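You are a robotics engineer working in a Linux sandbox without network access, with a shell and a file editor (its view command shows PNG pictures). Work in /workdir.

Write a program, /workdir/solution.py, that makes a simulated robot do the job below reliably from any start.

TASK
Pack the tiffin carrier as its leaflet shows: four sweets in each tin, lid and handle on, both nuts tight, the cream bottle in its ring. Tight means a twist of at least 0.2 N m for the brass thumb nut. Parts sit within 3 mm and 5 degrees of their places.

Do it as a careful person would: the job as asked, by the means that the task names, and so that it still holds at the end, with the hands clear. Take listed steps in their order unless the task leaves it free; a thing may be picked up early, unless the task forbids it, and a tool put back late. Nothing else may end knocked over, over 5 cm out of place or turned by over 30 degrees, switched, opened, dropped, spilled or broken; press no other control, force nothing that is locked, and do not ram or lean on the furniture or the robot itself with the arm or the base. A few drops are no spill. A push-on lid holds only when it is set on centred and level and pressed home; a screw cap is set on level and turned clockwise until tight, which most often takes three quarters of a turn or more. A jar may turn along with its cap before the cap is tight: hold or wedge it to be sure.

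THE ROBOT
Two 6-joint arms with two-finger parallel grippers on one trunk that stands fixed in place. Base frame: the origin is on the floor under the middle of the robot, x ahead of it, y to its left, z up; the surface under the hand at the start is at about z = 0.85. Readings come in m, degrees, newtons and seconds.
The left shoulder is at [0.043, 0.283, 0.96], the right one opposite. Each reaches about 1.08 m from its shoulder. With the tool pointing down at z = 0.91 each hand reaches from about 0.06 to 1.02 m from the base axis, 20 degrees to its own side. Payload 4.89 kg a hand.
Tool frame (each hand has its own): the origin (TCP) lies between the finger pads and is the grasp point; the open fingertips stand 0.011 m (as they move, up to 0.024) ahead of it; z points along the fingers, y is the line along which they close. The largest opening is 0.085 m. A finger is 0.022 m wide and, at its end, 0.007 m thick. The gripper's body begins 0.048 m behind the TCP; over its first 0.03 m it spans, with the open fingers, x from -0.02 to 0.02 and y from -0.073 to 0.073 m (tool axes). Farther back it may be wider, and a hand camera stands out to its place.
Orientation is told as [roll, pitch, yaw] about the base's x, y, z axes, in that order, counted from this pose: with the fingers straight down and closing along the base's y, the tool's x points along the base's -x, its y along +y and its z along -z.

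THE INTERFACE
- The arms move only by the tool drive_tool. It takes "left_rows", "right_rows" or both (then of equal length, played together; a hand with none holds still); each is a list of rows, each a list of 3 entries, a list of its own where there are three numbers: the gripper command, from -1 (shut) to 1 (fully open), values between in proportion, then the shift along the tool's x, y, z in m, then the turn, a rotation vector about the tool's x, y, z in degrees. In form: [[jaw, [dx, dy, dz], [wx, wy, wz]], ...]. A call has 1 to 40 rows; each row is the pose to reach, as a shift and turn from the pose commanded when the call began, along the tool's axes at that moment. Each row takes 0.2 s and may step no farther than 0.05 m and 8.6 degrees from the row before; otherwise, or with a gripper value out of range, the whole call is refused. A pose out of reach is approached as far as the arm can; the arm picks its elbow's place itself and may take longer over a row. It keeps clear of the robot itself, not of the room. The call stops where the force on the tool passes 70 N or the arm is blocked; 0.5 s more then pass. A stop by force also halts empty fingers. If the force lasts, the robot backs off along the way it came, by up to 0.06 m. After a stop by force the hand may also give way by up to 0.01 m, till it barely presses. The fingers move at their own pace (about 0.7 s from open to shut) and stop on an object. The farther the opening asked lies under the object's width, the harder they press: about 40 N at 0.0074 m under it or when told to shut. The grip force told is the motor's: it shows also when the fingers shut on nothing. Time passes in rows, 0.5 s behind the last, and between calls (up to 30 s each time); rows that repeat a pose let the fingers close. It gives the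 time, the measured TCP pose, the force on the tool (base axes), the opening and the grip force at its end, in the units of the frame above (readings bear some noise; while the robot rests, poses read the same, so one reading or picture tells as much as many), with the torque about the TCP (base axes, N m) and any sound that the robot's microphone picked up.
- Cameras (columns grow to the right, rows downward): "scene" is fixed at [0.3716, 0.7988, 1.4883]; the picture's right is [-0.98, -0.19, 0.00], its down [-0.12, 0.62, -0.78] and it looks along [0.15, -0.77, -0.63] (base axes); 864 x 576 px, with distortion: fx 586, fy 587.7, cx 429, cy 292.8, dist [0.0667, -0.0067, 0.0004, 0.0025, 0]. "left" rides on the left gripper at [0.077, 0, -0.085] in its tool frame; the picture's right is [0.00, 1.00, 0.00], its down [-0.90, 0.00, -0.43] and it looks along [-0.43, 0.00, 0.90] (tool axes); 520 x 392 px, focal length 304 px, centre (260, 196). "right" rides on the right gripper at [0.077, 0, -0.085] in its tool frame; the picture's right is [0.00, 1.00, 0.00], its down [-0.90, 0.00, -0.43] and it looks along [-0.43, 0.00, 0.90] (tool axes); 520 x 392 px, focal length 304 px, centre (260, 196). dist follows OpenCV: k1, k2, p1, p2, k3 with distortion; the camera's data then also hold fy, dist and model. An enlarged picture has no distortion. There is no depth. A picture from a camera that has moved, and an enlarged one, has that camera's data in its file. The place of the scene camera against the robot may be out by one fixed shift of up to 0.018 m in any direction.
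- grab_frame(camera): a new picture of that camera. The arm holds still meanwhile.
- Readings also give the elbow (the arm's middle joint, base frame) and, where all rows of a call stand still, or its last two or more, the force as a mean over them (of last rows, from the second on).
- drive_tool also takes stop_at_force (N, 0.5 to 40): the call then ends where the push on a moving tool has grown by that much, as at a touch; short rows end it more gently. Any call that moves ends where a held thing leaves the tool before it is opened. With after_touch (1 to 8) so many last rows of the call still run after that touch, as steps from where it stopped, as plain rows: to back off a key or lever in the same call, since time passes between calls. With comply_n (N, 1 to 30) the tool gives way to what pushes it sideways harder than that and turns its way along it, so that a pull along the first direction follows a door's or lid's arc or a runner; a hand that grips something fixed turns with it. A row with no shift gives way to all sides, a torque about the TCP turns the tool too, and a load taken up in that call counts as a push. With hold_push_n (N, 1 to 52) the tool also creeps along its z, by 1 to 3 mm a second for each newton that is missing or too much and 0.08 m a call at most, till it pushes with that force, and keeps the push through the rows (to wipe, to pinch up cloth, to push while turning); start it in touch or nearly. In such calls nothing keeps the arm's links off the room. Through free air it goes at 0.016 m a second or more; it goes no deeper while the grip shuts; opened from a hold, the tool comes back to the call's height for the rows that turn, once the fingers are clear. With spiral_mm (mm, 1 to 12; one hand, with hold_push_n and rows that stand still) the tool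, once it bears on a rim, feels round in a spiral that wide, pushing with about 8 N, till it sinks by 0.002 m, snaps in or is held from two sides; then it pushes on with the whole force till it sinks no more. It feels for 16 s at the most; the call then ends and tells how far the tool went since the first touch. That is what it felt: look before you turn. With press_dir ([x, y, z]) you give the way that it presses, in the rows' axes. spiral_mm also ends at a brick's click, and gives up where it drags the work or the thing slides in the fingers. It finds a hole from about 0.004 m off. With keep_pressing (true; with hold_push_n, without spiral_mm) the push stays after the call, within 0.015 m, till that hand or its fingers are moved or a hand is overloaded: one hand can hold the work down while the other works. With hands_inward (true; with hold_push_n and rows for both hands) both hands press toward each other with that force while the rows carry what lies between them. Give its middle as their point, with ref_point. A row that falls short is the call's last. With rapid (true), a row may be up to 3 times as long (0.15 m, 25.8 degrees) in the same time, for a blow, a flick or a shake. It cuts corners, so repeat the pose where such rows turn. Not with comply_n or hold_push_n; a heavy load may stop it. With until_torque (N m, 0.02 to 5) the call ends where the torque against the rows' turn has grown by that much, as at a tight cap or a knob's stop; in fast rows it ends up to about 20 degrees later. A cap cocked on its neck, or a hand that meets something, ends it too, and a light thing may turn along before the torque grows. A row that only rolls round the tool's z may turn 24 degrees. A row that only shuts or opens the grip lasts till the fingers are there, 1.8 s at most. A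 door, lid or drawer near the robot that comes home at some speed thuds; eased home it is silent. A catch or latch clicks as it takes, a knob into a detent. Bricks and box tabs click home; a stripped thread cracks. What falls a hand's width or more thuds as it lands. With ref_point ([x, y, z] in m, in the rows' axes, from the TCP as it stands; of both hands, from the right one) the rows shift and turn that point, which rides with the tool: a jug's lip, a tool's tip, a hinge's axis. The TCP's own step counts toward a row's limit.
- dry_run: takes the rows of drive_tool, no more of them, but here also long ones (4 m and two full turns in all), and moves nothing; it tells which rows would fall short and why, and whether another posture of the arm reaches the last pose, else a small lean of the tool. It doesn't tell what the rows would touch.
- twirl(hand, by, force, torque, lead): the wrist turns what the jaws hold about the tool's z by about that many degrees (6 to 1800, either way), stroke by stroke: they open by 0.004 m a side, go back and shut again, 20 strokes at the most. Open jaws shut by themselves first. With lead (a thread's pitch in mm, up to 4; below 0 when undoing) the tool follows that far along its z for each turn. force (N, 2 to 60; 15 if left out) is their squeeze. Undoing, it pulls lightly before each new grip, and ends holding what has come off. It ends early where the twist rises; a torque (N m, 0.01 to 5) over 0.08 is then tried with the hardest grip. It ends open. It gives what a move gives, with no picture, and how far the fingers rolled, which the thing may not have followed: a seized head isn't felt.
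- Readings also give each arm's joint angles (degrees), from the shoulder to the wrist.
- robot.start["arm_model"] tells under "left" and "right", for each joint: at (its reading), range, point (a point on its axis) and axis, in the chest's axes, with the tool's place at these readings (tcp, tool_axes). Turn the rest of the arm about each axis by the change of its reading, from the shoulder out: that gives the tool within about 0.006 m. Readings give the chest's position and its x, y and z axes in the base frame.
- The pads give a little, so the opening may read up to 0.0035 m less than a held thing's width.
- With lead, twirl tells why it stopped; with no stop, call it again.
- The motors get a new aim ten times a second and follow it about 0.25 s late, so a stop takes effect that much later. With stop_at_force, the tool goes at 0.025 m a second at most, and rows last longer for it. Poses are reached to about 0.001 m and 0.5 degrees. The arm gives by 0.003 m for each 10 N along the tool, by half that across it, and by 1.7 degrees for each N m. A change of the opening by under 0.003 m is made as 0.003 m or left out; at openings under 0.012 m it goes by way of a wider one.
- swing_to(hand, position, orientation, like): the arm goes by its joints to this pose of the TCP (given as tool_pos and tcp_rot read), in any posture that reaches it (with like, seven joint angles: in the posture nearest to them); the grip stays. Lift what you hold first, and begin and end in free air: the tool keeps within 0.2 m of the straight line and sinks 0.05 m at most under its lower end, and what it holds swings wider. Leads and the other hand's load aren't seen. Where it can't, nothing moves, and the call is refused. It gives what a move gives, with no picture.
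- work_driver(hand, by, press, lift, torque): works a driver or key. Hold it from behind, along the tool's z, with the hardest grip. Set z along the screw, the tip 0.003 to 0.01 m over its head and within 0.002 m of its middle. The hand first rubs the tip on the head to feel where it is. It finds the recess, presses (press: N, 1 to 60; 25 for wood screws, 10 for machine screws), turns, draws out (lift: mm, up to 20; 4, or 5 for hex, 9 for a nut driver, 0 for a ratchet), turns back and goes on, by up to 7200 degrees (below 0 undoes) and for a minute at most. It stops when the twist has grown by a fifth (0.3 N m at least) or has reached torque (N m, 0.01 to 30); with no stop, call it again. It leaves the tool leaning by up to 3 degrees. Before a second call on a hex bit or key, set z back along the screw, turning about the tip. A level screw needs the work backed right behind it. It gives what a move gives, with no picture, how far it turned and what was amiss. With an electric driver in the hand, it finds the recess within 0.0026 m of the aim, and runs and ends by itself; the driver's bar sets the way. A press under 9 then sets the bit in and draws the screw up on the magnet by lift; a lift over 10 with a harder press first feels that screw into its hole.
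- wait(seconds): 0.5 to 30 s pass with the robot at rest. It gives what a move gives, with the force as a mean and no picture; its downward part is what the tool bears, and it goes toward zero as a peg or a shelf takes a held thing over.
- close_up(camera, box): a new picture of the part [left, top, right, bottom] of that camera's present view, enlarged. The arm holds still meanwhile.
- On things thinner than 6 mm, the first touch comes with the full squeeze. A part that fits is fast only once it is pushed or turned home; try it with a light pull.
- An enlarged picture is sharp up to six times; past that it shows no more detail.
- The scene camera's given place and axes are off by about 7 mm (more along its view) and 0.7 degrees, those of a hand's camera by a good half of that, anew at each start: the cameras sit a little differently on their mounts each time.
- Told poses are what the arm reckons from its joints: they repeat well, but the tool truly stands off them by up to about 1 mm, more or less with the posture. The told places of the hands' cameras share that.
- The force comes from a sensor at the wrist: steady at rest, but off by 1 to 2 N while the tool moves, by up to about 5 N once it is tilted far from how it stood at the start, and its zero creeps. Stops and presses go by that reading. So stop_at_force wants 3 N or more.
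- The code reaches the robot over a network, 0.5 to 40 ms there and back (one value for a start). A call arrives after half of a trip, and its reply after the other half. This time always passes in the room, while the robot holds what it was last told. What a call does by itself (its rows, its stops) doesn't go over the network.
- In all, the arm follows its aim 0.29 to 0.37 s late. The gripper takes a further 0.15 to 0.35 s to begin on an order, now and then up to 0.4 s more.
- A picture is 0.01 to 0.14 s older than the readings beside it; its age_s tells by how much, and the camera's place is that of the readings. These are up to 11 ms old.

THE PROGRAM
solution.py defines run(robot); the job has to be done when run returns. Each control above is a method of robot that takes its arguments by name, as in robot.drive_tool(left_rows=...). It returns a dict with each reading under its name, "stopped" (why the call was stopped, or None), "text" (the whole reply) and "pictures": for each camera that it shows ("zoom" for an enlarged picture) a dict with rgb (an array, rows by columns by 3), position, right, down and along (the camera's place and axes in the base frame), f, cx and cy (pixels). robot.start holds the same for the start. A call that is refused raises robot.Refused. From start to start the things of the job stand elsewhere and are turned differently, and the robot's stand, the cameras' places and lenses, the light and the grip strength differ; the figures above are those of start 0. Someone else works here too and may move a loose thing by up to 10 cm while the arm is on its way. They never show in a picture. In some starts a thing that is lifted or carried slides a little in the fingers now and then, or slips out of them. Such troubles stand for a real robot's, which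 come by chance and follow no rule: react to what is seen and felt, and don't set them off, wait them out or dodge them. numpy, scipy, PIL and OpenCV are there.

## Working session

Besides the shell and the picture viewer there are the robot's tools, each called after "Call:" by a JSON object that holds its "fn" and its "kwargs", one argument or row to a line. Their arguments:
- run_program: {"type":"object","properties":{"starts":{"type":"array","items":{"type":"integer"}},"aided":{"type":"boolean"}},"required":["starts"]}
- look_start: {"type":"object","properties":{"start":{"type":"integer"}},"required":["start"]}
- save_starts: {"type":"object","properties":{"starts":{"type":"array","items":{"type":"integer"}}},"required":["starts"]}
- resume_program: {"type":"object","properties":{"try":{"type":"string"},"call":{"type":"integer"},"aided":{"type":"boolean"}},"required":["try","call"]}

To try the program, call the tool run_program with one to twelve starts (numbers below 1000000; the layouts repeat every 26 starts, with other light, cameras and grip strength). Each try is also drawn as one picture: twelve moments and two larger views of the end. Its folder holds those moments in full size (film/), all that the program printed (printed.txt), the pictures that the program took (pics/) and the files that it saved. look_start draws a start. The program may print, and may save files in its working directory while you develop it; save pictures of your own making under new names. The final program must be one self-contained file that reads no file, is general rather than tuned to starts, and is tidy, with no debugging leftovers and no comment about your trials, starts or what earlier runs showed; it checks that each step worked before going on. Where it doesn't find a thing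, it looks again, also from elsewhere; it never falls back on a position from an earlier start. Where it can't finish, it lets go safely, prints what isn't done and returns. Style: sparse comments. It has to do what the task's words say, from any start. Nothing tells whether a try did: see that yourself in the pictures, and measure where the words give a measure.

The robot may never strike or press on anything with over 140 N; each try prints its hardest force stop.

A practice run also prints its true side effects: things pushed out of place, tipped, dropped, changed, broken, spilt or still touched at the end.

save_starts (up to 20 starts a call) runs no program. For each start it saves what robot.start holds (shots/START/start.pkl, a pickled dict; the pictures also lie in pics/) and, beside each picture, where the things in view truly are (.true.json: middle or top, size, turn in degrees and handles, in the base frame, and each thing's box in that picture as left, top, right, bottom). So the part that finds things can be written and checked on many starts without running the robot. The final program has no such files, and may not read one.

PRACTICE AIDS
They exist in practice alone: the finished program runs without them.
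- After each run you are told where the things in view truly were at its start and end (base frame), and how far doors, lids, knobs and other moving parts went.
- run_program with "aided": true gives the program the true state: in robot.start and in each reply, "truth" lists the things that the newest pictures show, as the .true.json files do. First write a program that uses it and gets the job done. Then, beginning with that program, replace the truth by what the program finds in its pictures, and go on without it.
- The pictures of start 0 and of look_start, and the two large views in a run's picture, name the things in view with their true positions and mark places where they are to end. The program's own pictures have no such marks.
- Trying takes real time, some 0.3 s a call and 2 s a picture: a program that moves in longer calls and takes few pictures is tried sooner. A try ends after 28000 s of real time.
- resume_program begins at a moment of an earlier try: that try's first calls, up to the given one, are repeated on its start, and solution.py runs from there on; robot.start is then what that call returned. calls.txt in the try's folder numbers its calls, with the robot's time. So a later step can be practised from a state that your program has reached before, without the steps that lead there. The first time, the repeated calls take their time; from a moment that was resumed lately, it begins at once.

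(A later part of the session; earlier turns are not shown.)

View /workdir/runs/042_start245/film.png

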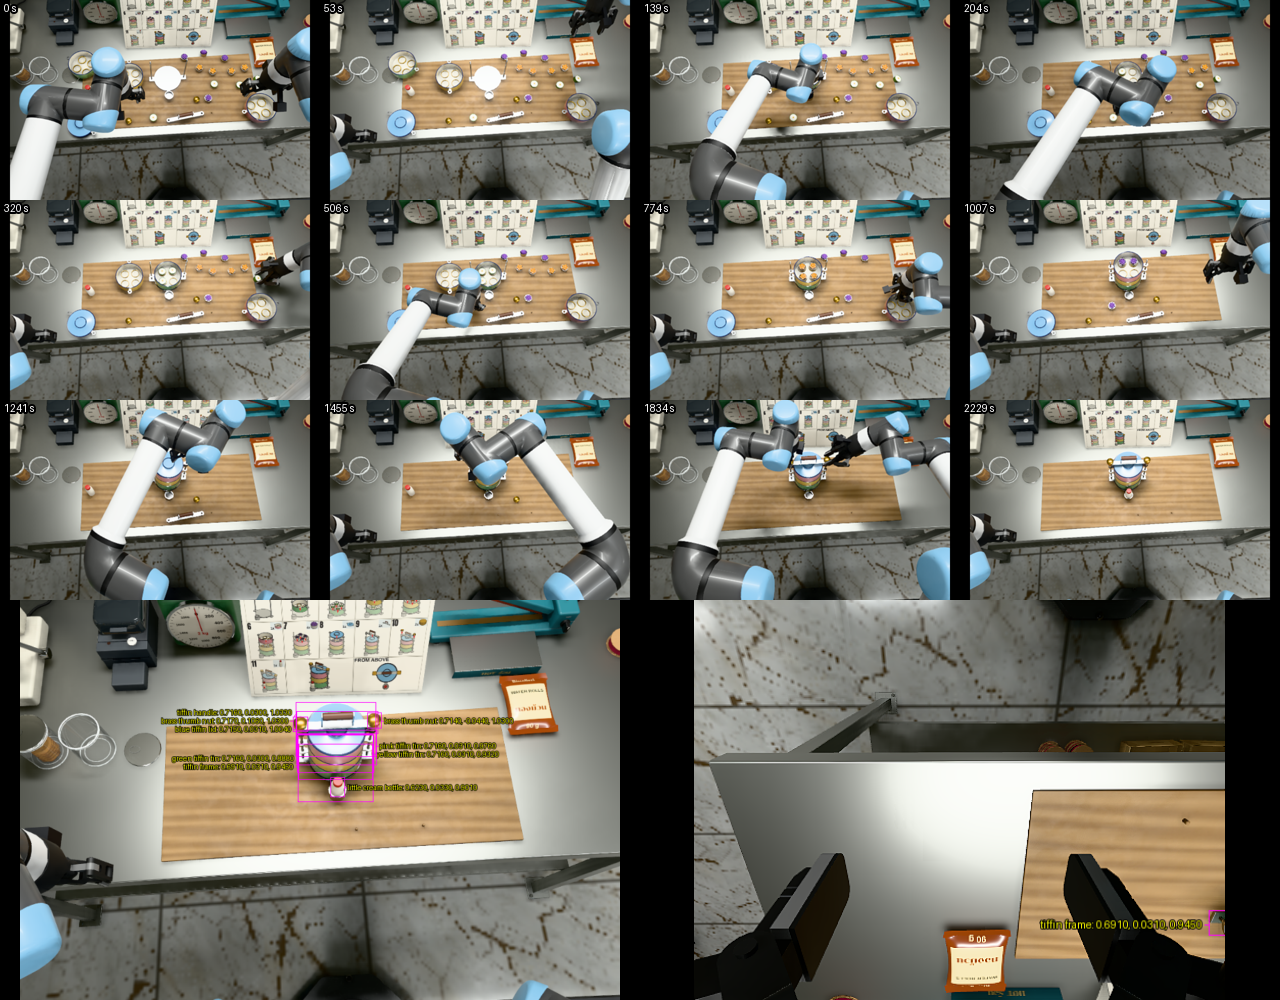

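```bash
cd /workdir; for r in 234 245; do echo "== $r"; grep -E "grip (right|left) asked (2[89]|3[0-5])|felt|held thing|pinch_gently" runs/042_start$r/log.txt | sed -E 's/ cpu.*//; s/^\[[0-9]+ [0-9]+\] //; s/grip (right|left) asked //; s/ width /:/; s/ squeeze /\//; s/drive_tool stopped: stopped in row ([0-9]).*/!\1/; s/felt /f/' | tr '\n' ' ' | sed -E 's/pinch_gently (...) ask [0-9.]+/\1\n/g; s/3[2-5]\.[0-9]:[0-9.]+\/-?[0-9.]+ //g' | cut -c1-330; done; grep -B3 "TROUBLE -> the .* arm did not" runs/042*/log.txt | grep -E "seek|grip" | cut -c1-170; grep -E "seek" runs/042_start245/log.txt | tail -6 | cut -c1-120;  grep -B8 "TROUBLE" runs/042_start254/log.txt | cut -c1-140
```

```text
== 234
31.6:31.5/0.0 f0.00 31.6:31.8/1.0 f0.77 coc
 31.6:31.5/0.2 f0.20 31.6:31.8/0.3 f0.50 coc
 31.6:31.5/0.8 f0.35 31.6:31.5/0.7 f0.45 31.5:31.5/0.1 f0.10 31.4:31.8/0.2 f0.20 31.2:31.1/0.6 f0.33 30.9:31.1/0.3 f0.25 !5 30.6:30.8/0.6 f0.60 coc
 31.6:31.5/0.5 f0.53 coc
 31.6:32.5/0.5 f0.43 31.6:31.5/0.4 f0.30 31.5:31.5/0.2 f0.20 31.4:31.8/0.8 f0.35 31.2:31.1/0.0 f0.00 30.9:31.1/0.1 f0.10 !5 30.6:31.1/0.1 f0.10 30.3:30.4/0.1 f0.10 29.9:28.3/2.0 f1.43 coc
 31.6:32.5/0.2 f0.20 31.6:31.5/0.2 f0.20 31.5:31.5/0.6 f0.38 31.4:31.8/0.6 f0.38 !5 31.2:31.5/0.1 f0.10 30.9:30.8/0.4 f0.43 30.6:30.8/0.4 f0.25 30.3:30.1/0.4 f0.25 29.9:30.4/0.3 f0.15 29.4:29.7/1.0 f0.78 coc
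 31.6:31.8/0.1 f0.10 31.6:31.8/1.5 f1.57 gol
 31.6:32.5/1.3 f1.60 gol
 31.6:32.5/1.9 f1.82 gol
 31.6:32.9/0.5 f0.70 gol
 31.6:32.9/3.1 f2.85 gol
 31.6:31.8/0.6 f0.75 flo
 31.6:31.5/0.3 f0.15 31.6:31.5/0.2 f0.20 31.5:31.8/0.1 f0.10 31.4:31.8/0.7 f0.40 31.2:31.1/0.4 f0.58 flo
 31.6:32.5/0.2 f0.20 31.6:31.5/0.7 f0.50 flo
 31.6:31.8/0.3 f0.20 31.6:31.8/0.0 f0.00 31.5:31.8/0.1 f0.10 31.4:31.1/0.2 f0.20 31.2:31.1/0.0 f0.00 30.9:31.5/0.4 f0.40 30.6:30.8/1.2 f0.77 flo
 28.0:27.6/0.0 31.5:31.1/0.0 30.5:30.8/0.0 30.5:30.8/0.1 30.5:30.8/0.0 30.5:30.1/0.0 30.5:30.8/0.0 30.5:30.8/0.1 
== 245
31.6:31.5/1.0 f0.68 coc
 31.6:31.5/0.8 f0.67 coc
 31.6:31.5/1.0 f0.40 31.6:32.0/0.8 f0.50 coc
 !5 31.6:32.0/0.2 f0.20 31.6:32.5/0.2 f0.20 31.5:31.5/0.2 f0.20 !5 31.4:31.5/0.0 f0.00 !5 31.2:31.5/0.1 f0.10 30.9:31.2/0.3 f0.85 coc
 31.6:32.5/0.4 f0.25 31.6:31.5/0.3 f0.45 !5 31.5:32.0/0.4 f0.57 coc
 31.6:31.5/0.1 f0.10 31.6:31.5/0.1 f0.10 31.5:31.5/0.0 f0.00 31.4:31.5/0.1 f0.10 31.2:31.5/0.1 f0.10 30.9:30.7/0.2 f0.20 30.6:31.2/0.2 f0.20 30.3:30.5/0.1 f0.10 !5 29.9:30.0/0.4 f0.25 29.4:29.5/0.9 f0.80 coc
 31.6:32.0/0.6 f0.60 gol
 31.6:32.8/2.3 f2.27 gol
 31.6:32.0/0.1 f0.10 31.6:32.0/0.0 f0.00 31.5:32.0/0.1 f0.10 31.4:32.0/1.5 f1.27 gol
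 31.6:32.0/0.2 f0.20 31.6:32.0/0.1 f0.10 31.5:32.0/0.0 f0.00 31.4:32.0/1.6 f1.27 gol
 31.6:31.5/0.4 f0.45 31.6:32.0/0.3 f0.20 31.5:32.0/0.2 f0.20 31.4:31.2/0.2 f0.20 31.2:31.5/0.6 f0.35 30.9:31.5/0.2 f0.20 !5 30.6:30.7/0.4 f0.57 flo
 31.6:32.0/0.1 f0.10 31.6:32.0/0.0 f0.00 31.5:31.2/0.6 f0.40 31.4:31.5/0.7 f0.42 31.2:31.5/0.5 f0.35 30.9:31.2/0.6 f0.33 !5 30.6:30.7/0.2 f0.20 30.3:30.5/0.4 f0.65 flo
 31.6:31.5/0.5 f0.42 31.6:30.5/1.0 f0.97 flo
 !5 TROUBLE -> the right arm did not arrive (stopped in row 5 (right hand): the held thing left the tool; the commanded pose is now the measured one) 31.6:32.0/0.1 f0.10 31.6:32.5/0.6 f0.20 31.5:31.5/0.7 f0.32 31.4:31.5/0.6 f0.67 flo
 31.6:32.5/0.2 f0.20 31.6:31.5/0.2 f0.20 31.5:31.5/0.8 f0.35 31.4:32.0/0.3 f0.38 31.2:31.2/0.9 f0.60 flo
 31.6:32.5/0.8 f0.62 flo
 28.0:27.5/0.2 !5 TROUBLE -> the right arm did not arrive (stopped in row 5 (right hand): the held thing left the tool; the commanded pose is now the measured one) 31.5:31.2/0.3 31.5:32.0/0.0 30.5:30.7/0.0 30.5:30.5/0.1 30.5:30.5/0.0 30.5:30.0/0.0 30.5:30.7/0.0 30.5:30.0/0.0 
runs/042_start245/log.txt-[1200 1468] grip right asked 19.5 width 26.0 squeeze 20.8 cpu 0.0
[1154 1296] seek left thumb nut (519.0 217.7 867.9 t0.1 y0.0) hold [519. 218. 885.] yaw -0 lean [0. 0. 0.] cpu 2.5
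[1196 1460] seek right thumb nut (600.2 -92.4 868.3 t0.1 y0.0) hold [600. -92. 885.] yaw 20 lean [0. 0. 0.] cpu 2.4
[1318 1536] seek right thumb nut (630.6 -124.2 868.4 t179.7 y-0.0) hold [ 621. -128.  885.] yaw 20 lean [ 15. -42.   0.]
[1346 1585] seek left thumb nut (587.0 105.9 871.5 t85.6 y1.8) hold [587. 114. 886.] yaw -88 lean [-45.  -1.   0.] cpu 2
[1374 1631] seek right thumb nut (599.6 -51.1 868.4 t0.1 y0.0) hold [600. -51. 885.] yaw 20 lean [0. 0. 0.] cpu 2.4
[1553 2195] seek left cream bottle (665.2 385.5 895.3 t0.0 y0.0) hold [665. 385. 940.] yaw -20 lean [0. 0. 0.] cpu 1.8
[745 880]  fit close_in (479.0 315.8 857.9 t0.1 y49.9) moved [ 0.4 -0.5 -0. ] 0.1 share 0.48
[747 884] touch left False left [-0.   0.9  0.2] F [ 0.3 -0.1 -0.3] T [0.04 0.04 0.03] cpu 0.0
[748 886] grip left asked 40.0 width 50.0 squeeze 30.3 cpu 0.0
[750 888]  fit load_seen (479.1 315.6 918.0 t0.7 y49.8) moved [-0.  -0.  -0.1] 0.0 share 0.71
[750 888]  fit load_seen (479.1 315.6 918.0 t0.7 y49.8) moved [-0. -0. -0.] 0.1 share 0.71
[750 888]  fit load_seen (478.9 316.2 916.3 t2.3 y49.7) moved [ 0.2 -0.1 -0.5] 0.3 share 0.43
[750 888] regard_load lid (-0.4 -0.4 31.9 t179.3 y89.8) w 50.0 sq 29.8 cpu 0.1
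[751 889] drive_tool stopped: stopped in row 4 (left hand): the held thing left the tool; the commanded pose is now the measured one | 
[751 889] TROUBLE -> the left arm did not arrive (stopped in row 4 (left hand): the held thing left the tool; the commanded pose is now the 
```

```bash
cd /workdir; cat src/10_shapes.py; sed -n '/^class Map/,/^class Board/p' src/20_vision.py; cat dev/exp_skip.py
```

```text
# ---------------------------------------------------------------- shapes (millimetres, from each thing's own base)

EDGE_CUES = ('any', 'blue', 'gold', 'steel', 'dark')


def curve(points, tangent, normal, cue, foot=0, radius=0):
    table = np.zeros((len(points), 12))
    table[:, :3], table[:, 3:6], table[:, 6:9] = points * MM, tangent, normal
    table[:, 9:] = EDGE_CUES.index(cue), foot * MM, radius * MM
    return table


def circle(centre, radius, count, cue='any', side=1, foot=0, span=(0, 360)):
    """A level edge; its cue colour lies inside (side 1) or outside (side -1). A wall reaches foot below it."""
    angle = np.radians(span[0] + (np.arange(count) + 0.5) / count * (span[1] - span[0]))
    radial = np.column_stack([np.cos(angle), np.sin(angle), 0 * angle])
    return curve(vec(*centre) + radius * radial, np.cross(UP, radial), side * radial, cue, foot)


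def line(a, b, count, normal, cue='any', radius=0):
    a, b = vec(*a), vec(*b)
    return curve(a + (np.arange(count)[:, None] + 0.5) / count * (b - a), unit(b - a), normal, cue, radius=radius)


def bar(a, b, count, radius, cue='any'):
    return np.vstack([line(a, b, count, (0, 0, 0), cue, side * radius) for side in (1, -1)])


def both_ends(*curves):
    half = np.vstack(curves)
    other = half.copy()
    other[:, [0, 1, 3, 4, 6, 7]] *= -1
    return np.vstack([half, other])


class Outline:
    """The edges of a large part. hides tells which points the part itself covers."""

    def __init__(self, *curves, hides=None):
        self.table, self.hides = np.vstack(curves), hides

    def edges(self, eye):
        points, tangent, normal = self.table[:, :3], self.table[:, 3:6], self.table[:, 6:9]
        cue, foot, radius = self.table[:, 9:].T
        across = unit(np.cross(tangent, eye - points))
        wall_shows = ((eye - points) * normal).sum(1) > 0
        points = points + radius[:, None] * across - (foot * wall_shows)[:, None] * UP
        normal = normal + np.sign(radius)[:, None] * across
        shown = np.ones(len(points), bool) if self.hides is None else ~self.hides(points, eye)
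        return points, tangent, normal, cue.astype(int), shown


def crossing(points, eye, z):
    return points + (eye - points) * ((z - points[:, 2]) / (eye[2] - points[:, 2]))[:, None]


def tin_hides(points, eye):
    at_rim = norm(crossing(points, eye, 48 * MM)[:, :2])
    return (points[:, 2] < 40 * MM) & np.where(points[:, 2] < 20 * MM, at_rim > 57 * MM, at_rim < 64 * MM)


def handle_hides(points, eye):
    at_grip = crossing(points, eye, 50 * MM)
    return (points[:, 2] < 30 * MM) & (abs(at_grip[:, 0]) < 36 * MM) & (abs(at_grip[:, 1]) < 11 * MM)


def lugs(z, radius=9.0):
    return both_ends(circle((75, 0, z), 4, 16), circle((75, 0, z), radius, 16, span=(-120, 120)))


def tin_outline(slots):
    rings = [circle((x, y, 13.8), r, 20, 'gold', side, 5) for x, y in slots for r, side in ((18.8, 1), (16.6, -1))]
    return Outline(TIN_RIM, lugs(38.2), *rings, hides=tin_hides)


def rods_outline(low, sides):
    return Outline(*(bar((75 * side, 0, low), (75 * side, 0, 173), 16, 3) for side in sides),
                   *(circle((75 * side, 0, 174.5), 2.6, 12) for side in sides))


ROD, ROD_TOP, NUT_SEAT, PITCH = 75 * MM, 175 * MM, 162.4 * MM, 1 * MM
SLOTS = [(x, y) for y in (-24.5, 24.5) for x in (24.5, -24.5)]
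TIN_RIM = np.vstack([circle((0, 0, 46.7), 62.3, 72, 'blue'), circle((0, 0, 46.8), 59.5, 72, 'blue', -1)])
TIN = tin_outline(SLOTS)
TIN_LUGS, LID_LUGS = Outline(lugs(38.2), hides=tin_hides), Outline(lugs(9.5))
LID = Outline(circle((0, 0, 7.8), 62.4, 60, 'blue'), circle((0, 0, 9.7), 59.1, 48, 'dark', -1),
              circle((0, 0, 19.8), 24.9, 28, 'dark'), circle((0, 0, 19.8), 22.5, 28, 'dark', -1), lugs(9.5))
HANDLE = Outline(lugs(16.2, 9.6), bar((-29, 0, 51), (29, 0, 51), 8, 7.9),
                 both_ends(line((-68, 8.9, 15.7), (68, 8.9, 15.7), 14, (0, 1, 0)),
                           line((32.8, -4, 15.7), (32.8, 4, 15.7), 8, (1, 0, 0)),
                           line((30, -4, 56), (30, 4, 56), 8, (-1, 0, 0), 'steel')), hides=handle_hides)
HANDLE_ON_LID = Outline(HANDLE.table, circle((0, 0, -1.7), 62.4, 60, 'blue'), hides=handle_hides)
BOTTLE_RING = np.vstack([circle((0, 92.3, 25.7), 20.2, 24), circle((0, 92.3, 25.7), 16.3, 24)])
FRAME = Outline(both_ends(circle((0, 0, 6), 63, 30, span=(12, 168)), line((63, 11.5, 6), (86, 11.5, 6), 6, (0, 1, 0)),
                          line((63, -11.5, 6), (86, -11.5, 6), 6, (0, -1, 0)), line((86.5, -10, 6), (86.5, 10, 6), 6, (1, 0, 0))),
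                BOTTLE_RING)
BOARD_HALF = vec(165, 400) * MM
BOARD_EDGE = Outline(both_ends(line((165, -400, 0), (165, 400, 0), 80, (1, 0, 0), 'gold'),
                               line((-165, 400, 0), (165, 400, 0), 40, (0, 1, 0), 'gold')))


class Lathe:
    """A small round part, given by its profile (radius, height) from the bottom up. Its origin is its middle.

    Of the profile's corners, rims show wherever they are seen and brows only in outline, as do the faces in walls."""

    def __init__(self, profile, rims, brows, walls):
        self.profile = np.array(profile) * MM
        self.height, self.radius = self.profile[-1, 1], self.profile[:, 0].max()
        self.profile[:, 1] -= self.height / 2
        self.rims, self.brows, self.walls, self.strain = rims, brows, walls, np.eye(3)
        self.slope = unit(np.diff(self.profile, axis=0))
        self.core = np.maximum.accumulate(self.profile[:, 1]) * 0.95, self.profile[:, 0]
        spread = [self.face(k, np.arange(16) * np.pi / 8, np.tile([0.35, 0.7], 8)) for k in range(len(self.slope))]
        points, normal = np.array(spread).transpose(1, 0, 2, 3)
        self.samples = points, normal, norm(points[..., :2]) * norm(np.diff(self.profile, axis=0))[:, None] / MM ** 2

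    def face(self, k, angle, share):
        """Points on face k, with their outward normals."""
        r, z = (self.profile[k] + np.outer(share + 0 * angle, self.profile[k + 1] - self.profile[k])).T
        radial = np.column_stack([np.cos(angle), np.sin(angle), 0 * angle])
        return r[:, None] * radial + z[:, None] * UP, self.slope[k, 1] * radial - self.slope[k, 0] * UP

    def edges(self, eye):
        parts = []
        for k in self.rims + self.brows:
            angle = np.linspace(0, 2 * np.pi, int(self.profile[k, 0] / MM * 2), endpoint=False)
            (points, upper), (_, lower) = self.face(k, angle, 0), self.face(k - 1, angle, 1)
            above, below = (((eye - points) * normal).sum(1) > 0 for normal in (upper, lower))
            parts.append((points, unit(np.cross(UP, points)), above | below if k in self.rims else above ^ below))
        for k in self.walls:
            (r, z), (dr, dz) = self.profile[k], self.slope[k]
            graze = (dz * r + dr * (eye[2] - z)) / (dz * norm(eye[:2]) + 1e-9)
            count = int(norm(self.profile[k + 1] - self.profile[k]) / MM / 3 * min(norm(unit(eye)[:2]) + 0.2, 1)) + 1
            angle = np.radians(bearing(eye)) + np.arccos(np.clip(graze, -1, 1)) * np.repeat([1, -1], count)
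            points = self.face(k, angle, np.tile((np.arange(count) + 0.5) / count, 2))[0]
            parts.append((points, dr * unit(points * LEVEL) + dz * UP, np.full(2 * count, abs(graze) < 0.85)))
        points, tangent, shown = map(np.concatenate, zip(*parts))
        shown &= ~self.hides(points, eye)
        points, tangent = points @ self.strain, tangent @ self.strain
        return points, tangent, unit(np.cross(tangent, eye - points)), np.zeros(len(points), int), shown

    def hides(self, points, eye):
        ray = points + unit(eye - points) * vec(2, 5, 9, 14).reshape((-1,) + (1,) * points.ndim) * MM
        return (norm(ray[..., :2]) < np.interp(ray[..., 2], *self.core, 0, 0) - MM).any(0)

    def skin(self, eye):
        """Points on each face, with the area that each stands for as seen from eye."""
        points, normal, area = self.samples
        return points @ self.strain, np.maximum((unit(eye - points) * normal).sum(-1), 0) * area * ~self.hides(points, eye)

    def depth(self, axis):
        """How far the part reaches below its middle when its axis stands so."""
        return np.max(self.profile[:, 0] * norm(axis[:2]) - self.profile[:, 1] * axis[2])


SWEET = Lathe([(0, 0), (14.7, 2), (16.5, 19), (11, 24.5), (0, 26)], rims=[1, 2], brows=[], walls=[1, 2])
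PUDDING = Lathe([(0, 0), (14.7, 2), (16.7, 19), (15.5, 18), (0, 20)], rims=[1, 3], brows=[], walls=[1])
NUT = Lathe([(0, 0), (3.1, 0), (7.9, 0), (7.9, 4.6), (13.6, 4.6), (13.6, 15), (7.5, 18.5), (0, 20)],
            rims=[1, 2, 4, 5], brows=[6], walls=[2, 4, 5])
BOTTLE = Lathe([(0, 0), (15, 0), (15, 50), (10.25, 61.5), (10.25, 73), (0, 73)], rims=[1, 4], brows=[], walls=[1, 3])

ROUND = Outline(circle((0, 0, 15), 14, 24), circle((0, 0, 17), 16.5, 24))


def spaced(low, high, step=5):
    return np.linspace(low, high, int(abs(high - low) / step) + 2)


def turned(profile, x=0, y=0):
    """Points on the surface that a profile (radius, height) sweeps about an upright axis."""
    rings = [a + share * (b - a) for a, b in zip(np.array(profile[:-1]), np.array(profile[1:]))
             for share in np.linspace(0, 1, int(norm(b - a) / 5) + 2)]
    return MM * np.array([(x + r * np.cos(a), y + r * np.sin(a), z) for r, z in rings
                          for a in np.linspace(0, 2 * np.pi, int(1.5 * r) + 4, endpoint=False)])


def block(*ranges, step=5):
    return MM * np.array(list(itertools.product(*(spaced(*span, step) for span in ranges))))


def lug_solids(low, high):
    return [turned([(9.5, low), (9.5, high), (4, high)], x) for x in (75, -75)]


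TIN_SOLIDS = [np.vstack([turned([(62.4, 0), (62.4, 48), (59.5, 48), (59.5, 14)])]
                        + [turned([(18.8, 13.8), (16.6, 13.8)], x, y) for x, y in SLOTS])] + lug_solids(35, 38.2)
LID_SOLIDS = [turned([(62.4, 0), (62.4, 9.7), (25, 9.7)]), turned([(25, 9.7), (25, 19.8), (0, 19.8)])] + lug_solids(6, 9.5)
HANDLE_SOLIDS = [block((-68, 68), (-9, 9), (12, 16)), block((-33, 33), (-8, 8), (43, 58)),
                 block((31, 33), (-7, 7), (16, 43)), block((-33, -31), (-7, 7), (16, 43))] + lug_solids(0, 16.2)
FRAME_SOLIDS = [turned([(63, 0), (63, 6)]), turned([(20.2, 0), (20.2, 25.7), (16.3, 25.7)], 0, 92.3),
                turned([(3, 6), (3, 175)], 75), turned([(3, 6), (3, 175)], -75)]
class Map:
    """Several views laid over each other at a chosen height."""

    def __init__(self, views):
        self.views, self.levels = views, {}

    def edges(self, z):
        if z not in self.levels:
            maps = [from_above(view, view.cue('any'), z) for view in self.views]
            fields = [(edge_field(image, 0.7, 0.03), cv2.erode(clear, np.ones((5, 5)))) for image, clear in maps]
            self.levels[z] = cv2.GaussianBlur(mean_map(fields), (0, 0), 0.8)
        return self.levels[z]

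    def colour(self, test, z):
        maps = [from_above(view, test(view.colours()).astype(np.float32), z) for view in self.views]
        return mean_map([(image[..., None], clear) for image, clear in maps])[..., 0]

    def match(self, shape, yaws, base=BOARD):
        """For every cell, how well the shape fits there at its best yaw, and that yaw."""
        points, tangent = shape.edges(10 * UP)[:2]
        levels = np.round(points[:, 2] / (8 * MM))
        half = int(norm(points[:, :2]).max() / CELL) + 2
        scores = np.zeros((len(yaws),) + GRID.shape[:2], np.float32)
        for score, yaw in zip(scores, yaws):
            cells = np.round(points @ spin(yaw).T / CELL).astype(int) + half
            for level in np.unique(levels):
                at = levels == level
                field = self.edges(round(base + points[at, 2].mean(), 3))
                kernel = np.zeros((2 * half + 1, 2 * half + 1, 2), np.float32)
                np.add.at(kernel, (cells[at, 1], cells[at, 0]), doubled((tangent[at] @ spin(yaw).T)[:, :2]) / len(points))
                score += sum(cv2.filter2D(field[..., c], -1, kernel[..., c]) for c in (0, 1))
        return scores.max(0), np.array(yaws)[scores.argmax(0)]


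def tint(low, high, pale, strong=1.01, dark=0.08):
    """A test for pixels whose hue lies from low to high and whose saturation lies from pale to strong."""
    return lambda hsv: (((hsv[..., 0] - low) % 360 <= high - low) & (hsv[..., 1] >= pale) & (hsv[..., 1] < strong)
                        & (hsv[..., 2] > dark))


WOOD = tint(20, 48, 0.27, dark=0.2)
BLUE = tint(180, 250, 0.15)
PURPLE = tint(250, 320, 0.25)
GREEN = tint(62, 150, 0.35)
RED = tint(-20, 12, 0.45)
AMBER = tint(22, 56, 0.42)
BRASS = tint(32, 70, 0.72, dark=0.02)
WHITE = tint(0, 360, 0, 0.33, 0.33)
PALE = tint(0, 360, 0, 0.33, 0.15)
GREY = tint(0, 360, 0, 0.4, 0)


def peaks(score, spacing, least):
    """Cells of local best scores, the best first."""
    rows, columns = np.nonzero((score == maximum_filter(score, int(spacing / CELL))) & (score > least))
    return sorted(zip(rows, columns), key=lambda cell: -score[cell])


STANCES = [(turn(heading(yaw) * tilt) @ UP, odds)
           for tilt, step, odds in ((0, 360, 1), (24, 30, 0.65), (48, 30, 0.65), (86, 15, 0.9), (180, 360, 0.8))
           for yaw in range(0, 360, step)]


class Board:
Carrier.free_slots = property(lambda s: [])
_ol = Carrier.outline
Carrier.outline = lambda s: TIN if s.top.kind in TINS else _ol(s)
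MAX_TROUBLES = 3; MAX_STEPS = 14
```

```bash
cd /workdir; ls; wc -l src/*
```

```text
dev
pics
runs
shots
solution.py
src
start0
  142 src/00_head.py
  193 src/10_shapes.py
  303 src/20_vision.py
  215 src/25_parts.py
  249 src/30_arm.py
  281 src/40_cell.py
  510 src/50_job.py
 1893 total
```

```bash
cd /workdir; cat src/00_head.py src/10_shapes.py
```

```text
"""Packs the tiffin carrier: tins, sweets, lid, handle, nuts and bottle, guided by the hand cameras."""
import collections
import contextlib
import copy
import itertools
import re

import cv2
import numpy as np
from scipy.linalg import block_diag
from scipy.ndimage import gaussian_filter1d, maximum_filter
from scipy.spatial import cKDTree
from scipy.spatial.transform import Rotation

MM = 0.001
TABLE = 0.850
BOARD = 0.858
UP = np.array([0.0, 0.0, 1.0])
LEVEL = np.array([1.0, 1.0, 0.0])
DOWN = np.diag([-1.0, 1.0, -1.0])
PICTURE = np.array([520, 392])
CAMERA_AT = np.array([0.077, 0.0, -0.085])
CAMERA_AXES = np.array([[0, -0.90317, -0.42928], [1, 0, 0], [0, -0.42928, 0.90317]])


class Trouble(Exception):
    """A step did not work."""


# ---------------------------------------------------------------- geometry

def vec(*values):
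    return np.array(values, float)


def norm(v):
    return np.linalg.norm(v, axis=-1)


def unit(v):
    return v / (norm(v)[..., None] + 1e-12)


def turn(rotvec):
    return Rotation.from_rotvec(rotvec, degrees=True).as_matrix()


def turn_vector(R):
    return Rotation.from_matrix(R).as_rotvec(degrees=True)


def turn_onto(a, b):
    return turn(unit(np.cross(a, b)) * np.degrees(np.arccos(np.clip(a @ b, -1, 1))))


def spin(yaw):
    return turn([0, 0, yaw])


def heading(yaw):
    return vec(np.cos(np.radians(yaw)), np.sin(np.radians(yaw)), 0)


def bearing(v):
    return np.degrees(np.arctan2(v[1], v[0]))


def wrap(angle, period=360):
    return (angle + period / 2) % period - period / 2


def tilt_of(axis):
    return np.degrees(np.arccos(np.clip(axis[2], -1, 1)))


def lean_of(axis):
    """The rotation vector that tips the vertical onto this axis."""
    return unit(np.cross(UP, axis) + [1e-9, 0, 0]) * tilt_of(axis)


def tool_axes(yaw, lean=(0, 0, 0)):
    return turn(lean) @ spin(yaw) @ DOWN


def yaw_and_lean(R):
    lean = lean_of(-R[:, 2])
    return bearing(-(turn(-lean) @ R)[:, 0]), lean


class Pose:
    def __init__(self, p, R=np.eye(3)):
        self.p, self.R = np.array(p, float), np.array(R, float)

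    def __matmul__(self, other):
        return Pose(self.p + self.R @ other.p, self.R @ other.R)

    def __call__(self, points):
        return points @ self.R.T + self.p

    def local(self, points):
        return (points - self.p) @ self.R

    def inverse(self):
        return Pose(-self.p @ self.R, self.R.T)

    def shifted(self, shift):
        return Pose(self.p + shift, self.R)

    def raised(self, height):
        return self.shifted(UP * height)

    def at_height(self, z):
        return self.raised(z - self.p[2])

    def backed(self, distance):
        return self.shifted(-self.R[:, 2] * distance)

    def spun(self, yaw):
        return Pose(self.p, self.R @ spin(yaw))

    def gap(self, other):
        return norm(other.p - self.p), norm(turn_vector(self.R.T @ other.R))

    @property
    def axis(self):
        return self.R[:, 2]

    @property
    def tilt(self):
        return tilt_of(self.axis)

    @property
    def yaw(self):
        return bearing(self.R[:, 0])


MOUNT = Pose(CAMERA_AT, CAMERA_AXES)


def correction(six):
    return Pose(six[:3], Rotation.from_rotvec(six[3:]).as_matrix())


# ---------------------------------------------------------------- shapes (millimetres, from each thing's own base)

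EDGE_CUES = ('any', 'blue', 'gold', 'steel', 'dark')


def curve(points, tangent, normal, cue, foot=0, radius=0):
    table = np.zeros((len(points), 12))
    table[:, :3], table[:, 3:6], table[:, 6:9] = points * MM, tangent, normal
    table[:, 9:] = EDGE_CUES.index(cue), foot * MM, radius * MM
    return table


def circle(centre, radius, count, cue='any', side=1, foot=0, span=(0, 360)):
    """A level edge; its cue colour lies inside (side 1) or outside (side -1). A wall reaches foot below it."""
    angle = np.radians(span[0] + (np.arange(count) + 0.5) / count * (span[1] - span[0]))
    radial = np.column_stack([np.cos(angle), np.sin(angle), 0 * angle])
    return curve(vec(*centre) + radius * radial, np.cross(UP, radial), side * radial, cue, foot)


def line(a, b, count, normal, cue='any', radius=0):
    a, b = vec(*a), vec(*b)
    return curve(a + (np.arange(count)[:, None] + 0.5) / count * (b - a), unit(b - a), normal, cue, radius=radius)


def bar(a, b, count, radius, cue='any'):
    return np.vstack([line(a, b, count, (0, 0, 0), cue, side * radius) for side in (1, -1)])


def both_ends(*curves):
    half = np.vstack(curves)
    other = half.copy()
    other[:, [0, 1, 3, 4, 6, 7]] *= -1
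    return np.vstack([half, other])


class Outline:
    """The edges of a large part. hides tells which points the part itself covers."""

    def __init__(self, *curves, hides=None):
        self.table, self.hides = np.vstack(curves), hides

    def edges(self, eye):
        points, tangent, normal = self.table[:, :3], self.table[:, 3:6], self.table[:, 6:9]
        cue, foot, radius = self.table[:, 9:].T
        across = unit(np.cross(tangent, eye - points))
        wall_shows = ((eye - points) * normal).sum(1) > 0
        points = points + radius[:, None] * across - (foot * wall_shows)[:, None] * UP
        normal = normal + np.sign(radius)[:, None] * across
        shown = np.ones(len(points), bool) if self.hides is None else ~self.hides(points, eye)
        return points, tangent, normal, cue.astype(int), shown


def crossing(points, eye, z):
    return points + (eye - points) * ((z - points[:, 2]) / (eye[2] - points[:, 2]))[:, None]


def tin_hides(points, eye):
    at_rim = norm(crossing(points, eye, 48 * MM)[:, :2])
    return (points[:, 2] < 40 * MM) & np.where(points[:, 2] < 20 * MM, at_rim > 57 * MM, at_rim < 64 * MM)


def handle_hides(points, eye):
    at_grip = crossing(points, eye, 50 * MM)
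    return (points[:, 2] < 30 * MM) & (abs(at_grip[:, 0]) < 36 * MM) & (abs(at_grip[:, 1]) < 11 * MM)


def lugs(z, radius=9.0):
    return both_ends(circle((75, 0, z), 4, 16), circle((75, 0, z), radius, 16, span=(-120, 120)))


def tin_outline(slots):
    rings = [circle((x, y, 13.8), r, 20, 'gold', side, 5) for x, y in slots for r, side in ((18.8, 1), (16.6, -1))]
    return Outline(TIN_RIM, lugs(38.2), *rings, hides=tin_hides)


def rods_outline(low, sides):
    return Outline(*(bar((75 * side, 0, low), (75 * side, 0, 173), 16, 3) for side in sides),
                   *(circle((75 * side, 0, 174.5), 2.6, 12) for side in sides))


ROD, ROD_TOP, NUT_SEAT, PITCH = 75 * MM, 175 * MM, 162.4 * MM, 1 * MM
SLOTS = [(x, y) for y in (-24.5, 24.5) for x in (24.5, -24.5)]
TIN_RIM = np.vstack([circle((0, 0, 46.7), 62.3, 72, 'blue'), circle((0, 0, 46.8), 59.5, 72, 'blue', -1)])
TIN = tin_outline(SLOTS)
TIN_LUGS, LID_LUGS = Outline(lugs(38.2), hides=tin_hides), Outline(lugs(9.5))
LID = Outline(circle((0, 0, 7.8), 62.4, 60, 'blue'), circle((0, 0, 9.7), 59.1, 48, 'dark', -1),
              circle((0, 0, 19.8), 24.9, 28, 'dark'), circle((0, 0, 19.8), 22.5, 28, 'dark', -1), lugs(9.5))
HANDLE = Outline(lugs(16.2, 9.6), bar((-29, 0, 51), (29, 0, 51), 8, 7.9),
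                 both_ends(line((-68, 8.9, 15.7), (68, 8.9, 15.7), 14, (0, 1, 0)),
                           line((32.8, -4, 15.7), (32.8, 4, 15.7), 8, (1, 0, 0)),
                           line((30, -4, 56), (30, 4, 56), 8, (-1, 0, 0), 'steel')), hides=handle_hides)
HANDLE_ON_LID = Outline(HANDLE.table, circle((0, 0, -1.7), 62.4, 60, 'blue'), hides=handle_hides)
BOTTLE_RING = np.vstack([circle((0, 92.3, 25.7), 20.2, 24), circle((0, 92.3, 25.7), 16.3, 24)])
FRAME = Outline(both_ends(circle((0, 0, 6), 63, 30, span=(12, 168)), line((63, 11.5, 6), (86, 11.5, 6), 6, (0, 1, 0)),
                          line((63, -11.5, 6), (86, -11.5, 6), 6, (0, -1, 0)), line((86.5, -10, 6), (86.5, 10, 6), 6, (1, 0, 0))),
                BOTTLE_RING)
BOARD_HALF = vec(165, 400) * MM
BOARD_EDGE = Outline(both_ends(line((165, -400, 0), (165, 400, 0), 80, (1, 0, 0), 'gold'),
                               line((-165, 400, 0), (165, 400, 0), 40, (0, 1, 0), 'gold')))


class Lathe:
    """A small round part, given by its profile (radius, height) from the bottom up. Its origin is its middle.

    Of the profile's corners, rims show wherever they are seen and brows only in outline, as do the faces in walls."""

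    def __init__(self, profile, rims, brows, walls):
        self.profile = np.array(profile) * MM
        self.height, self.radius = self.profile[-1, 1], self.profile[:, 0].max()
        self.profile[:, 1] -= self.height / 2
        self.rims, self.brows, self.walls, self.strain = rims, brows, walls, np.eye(3)
        self.slope = unit(np.diff(self.profile, axis=0))
        self.core = np.maximum.accumulate(self.profile[:, 1]) * 0.95, self.profile[:, 0]
        spread = [self.face(k, np.arange(16) * np.pi / 8, np.tile([0.35, 0.7], 8)) for k in range(len(self.slope))]
        points, normal = np.array(spread).transpose(1, 0, 2, 3)
        self.samples = points, normal, norm(points[..., :2]) * norm(np.diff(self.profile, axis=0))[:, None] / MM ** 2

    def face(self, k, angle, share):
        """Points on face k, with their outward normals."""
        r, z = (self.profile[k] + np.outer(share + 0 * angle, self.profile[k + 1] - self.profile[k])).T
        radial = np.column_stack([np.cos(angle), np.sin(angle), 0 * angle])
        return r[:, None] * radial + z[:, None] * UP, self.slope[k, 1] * radial - self.slope[k, 0] * UP

    def edges(self, eye):
        parts = []
        for k in self.rims + self.brows:
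            angle = np.linspace(0, 2 * np.pi, int(self.profile[k, 0] / MM * 2), endpoint=False)
            (points, upper), (_, lower) = self.face(k, angle, 0), self.face(k - 1, angle, 1)
            above, below = (((eye - points) * normal).sum(1) > 0 for normal in (upper, lower))
            parts.append((points, unit(np.cross(UP, points)), above | below if k in self.rims else above ^ below))
        for k in self.walls:
            (r, z), (dr, dz) = self.profile[k], self.slope[k]
            graze = (dz * r + dr * (eye[2] - z)) / (dz * norm(eye[:2]) + 1e-9)
            count = int(norm(self.profile[k + 1] - self.profile[k]) / MM / 3 * min(norm(unit(eye)[:2]) + 0.2, 1)) + 1
            angle = np.radians(bearing(eye)) + np.arccos(np.clip(graze, -1, 1)) * np.repeat([1, -1], count)
            points = self.face(k, angle, np.tile((np.arange(count) + 0.5) / count, 2))[0]
            parts.append((points, dr * unit(points * LEVEL) + dz * UP, np.full(2 * count, abs(graze) < 0.85)))
        points, tangent, shown = map(np.concatenate, zip(*parts))
        shown &= ~self.hides(points, eye)
        points, tangent = points @ self.strain, tangent @ self.strain
        return points, tangent, unit(np.cross(tangent, eye - points)), np.zeros(len(points), int), shown

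    def hides(self, points, eye):
        ray = points + unit(eye - points) * vec(2, 5, 9, 14).reshape((-1,) + (1,) * points.ndim) * MM
        return (norm(ray[..., :2]) < np.interp(ray[..., 2], *self.core, 0, 0) - MM).any(0)

    def skin(self, eye):
        """Points on each face, with the area that each stands for as seen from eye."""
        points, normal, area = self.samples
        return points @ self.strain, np.maximum((unit(eye - points) * normal).sum(-1), 0) * area * ~self.hides(points, eye)

    def depth(self, axis):
        """How far the part reaches below its middle when its axis stands so."""
        return np.max(self.profile[:, 0] * norm(axis[:2]) - self.profile[:, 1] * axis[2])


SWEET = Lathe([(0, 0), (14.7, 2), (16.5, 19), (11, 24.5), (0, 26)], rims=[1, 2], brows=[], walls=[1, 2])
PUDDING = Lathe([(0, 0), (14.7, 2), (16.7, 19), (15.5, 18), (0, 20)], rims=[1, 3], brows=[], walls=[1])
NUT = Lathe([(0, 0), (3.1, 0), (7.9, 0), (7.9, 4.6), (13.6, 4.6), (13.6, 15), (7.5, 18.5), (0, 20)],
            rims=[1, 2, 4, 5], brows=[6], walls=[2, 4, 5])
BOTTLE = Lathe([(0, 0), (15, 0), (15, 50), (10.25, 61.5), (10.25, 73), (0, 73)], rims=[1, 4], brows=[], walls=[1, 3])

ROUND = Outline(circle((0, 0, 15), 14, 24), circle((0, 0, 17), 16.5, 24))


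def spaced(low, high, step=5):
    return np.linspace(low, high, int(abs(high - low) / step) + 2)


def turned(profile, x=0, y=0):
    """Points on the surface that a profile (radius, height) sweeps about an upright axis."""
    rings = [a + share * (b - a) for a, b in zip(np.array(profile[:-1]), np.array(profile[1:]))
             for share in np.linspace(0, 1, int(norm(b - a) / 5) + 2)]
    return MM * np.array([(x + r * np.cos(a), y + r * np.sin(a), z) for r, z in rings
                          for a in np.linspace(0, 2 * np.pi, int(1.5 * r) + 4, endpoint=False)])


def block(*ranges, step=5):
    return MM * np.array(list(itertools.product(*(spaced(*span, step) for span in ranges))))


def lug_solids(low, high):
    return [turned([(9.5, low), (9.5, high), (4, high)], x) for x in (75, -75)]


TIN_SOLIDS = [np.vstack([turned([(62.4, 0), (62.4, 48), (59.5, 48), (59.5, 14)])]
                        + [turned([(18.8, 13.8), (16.6, 13.8)], x, y) for x, y in SLOTS])] + lug_solids(35, 38.2)
LID_SOLIDS = [turned([(62.4, 0), (62.4, 9.7), (25, 9.7)]), turned([(25, 9.7), (25, 19.8), (0, 19.8)])] + lug_solids(6, 9.5)
HANDLE_SOLIDS = [block((-68, 68), (-9, 9), (12, 16)), block((-33, 33), (-8, 8), (43, 58)),
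                 block((31, 33), (-7, 7), (16, 43)), block((-33, -31), (-7, 7), (16, 43))] + lug_solids(0, 16.2)
FRAME_SOLIDS = [turned([(63, 0), (63, 6)]), turned([(20.2, 0), (20.2, 25.7), (16.3, 25.7)], 0, 92.3),
                turned([(3, 6), (3, 175)], 75), turned([(3, 6), (3, 175)], -75)]
```

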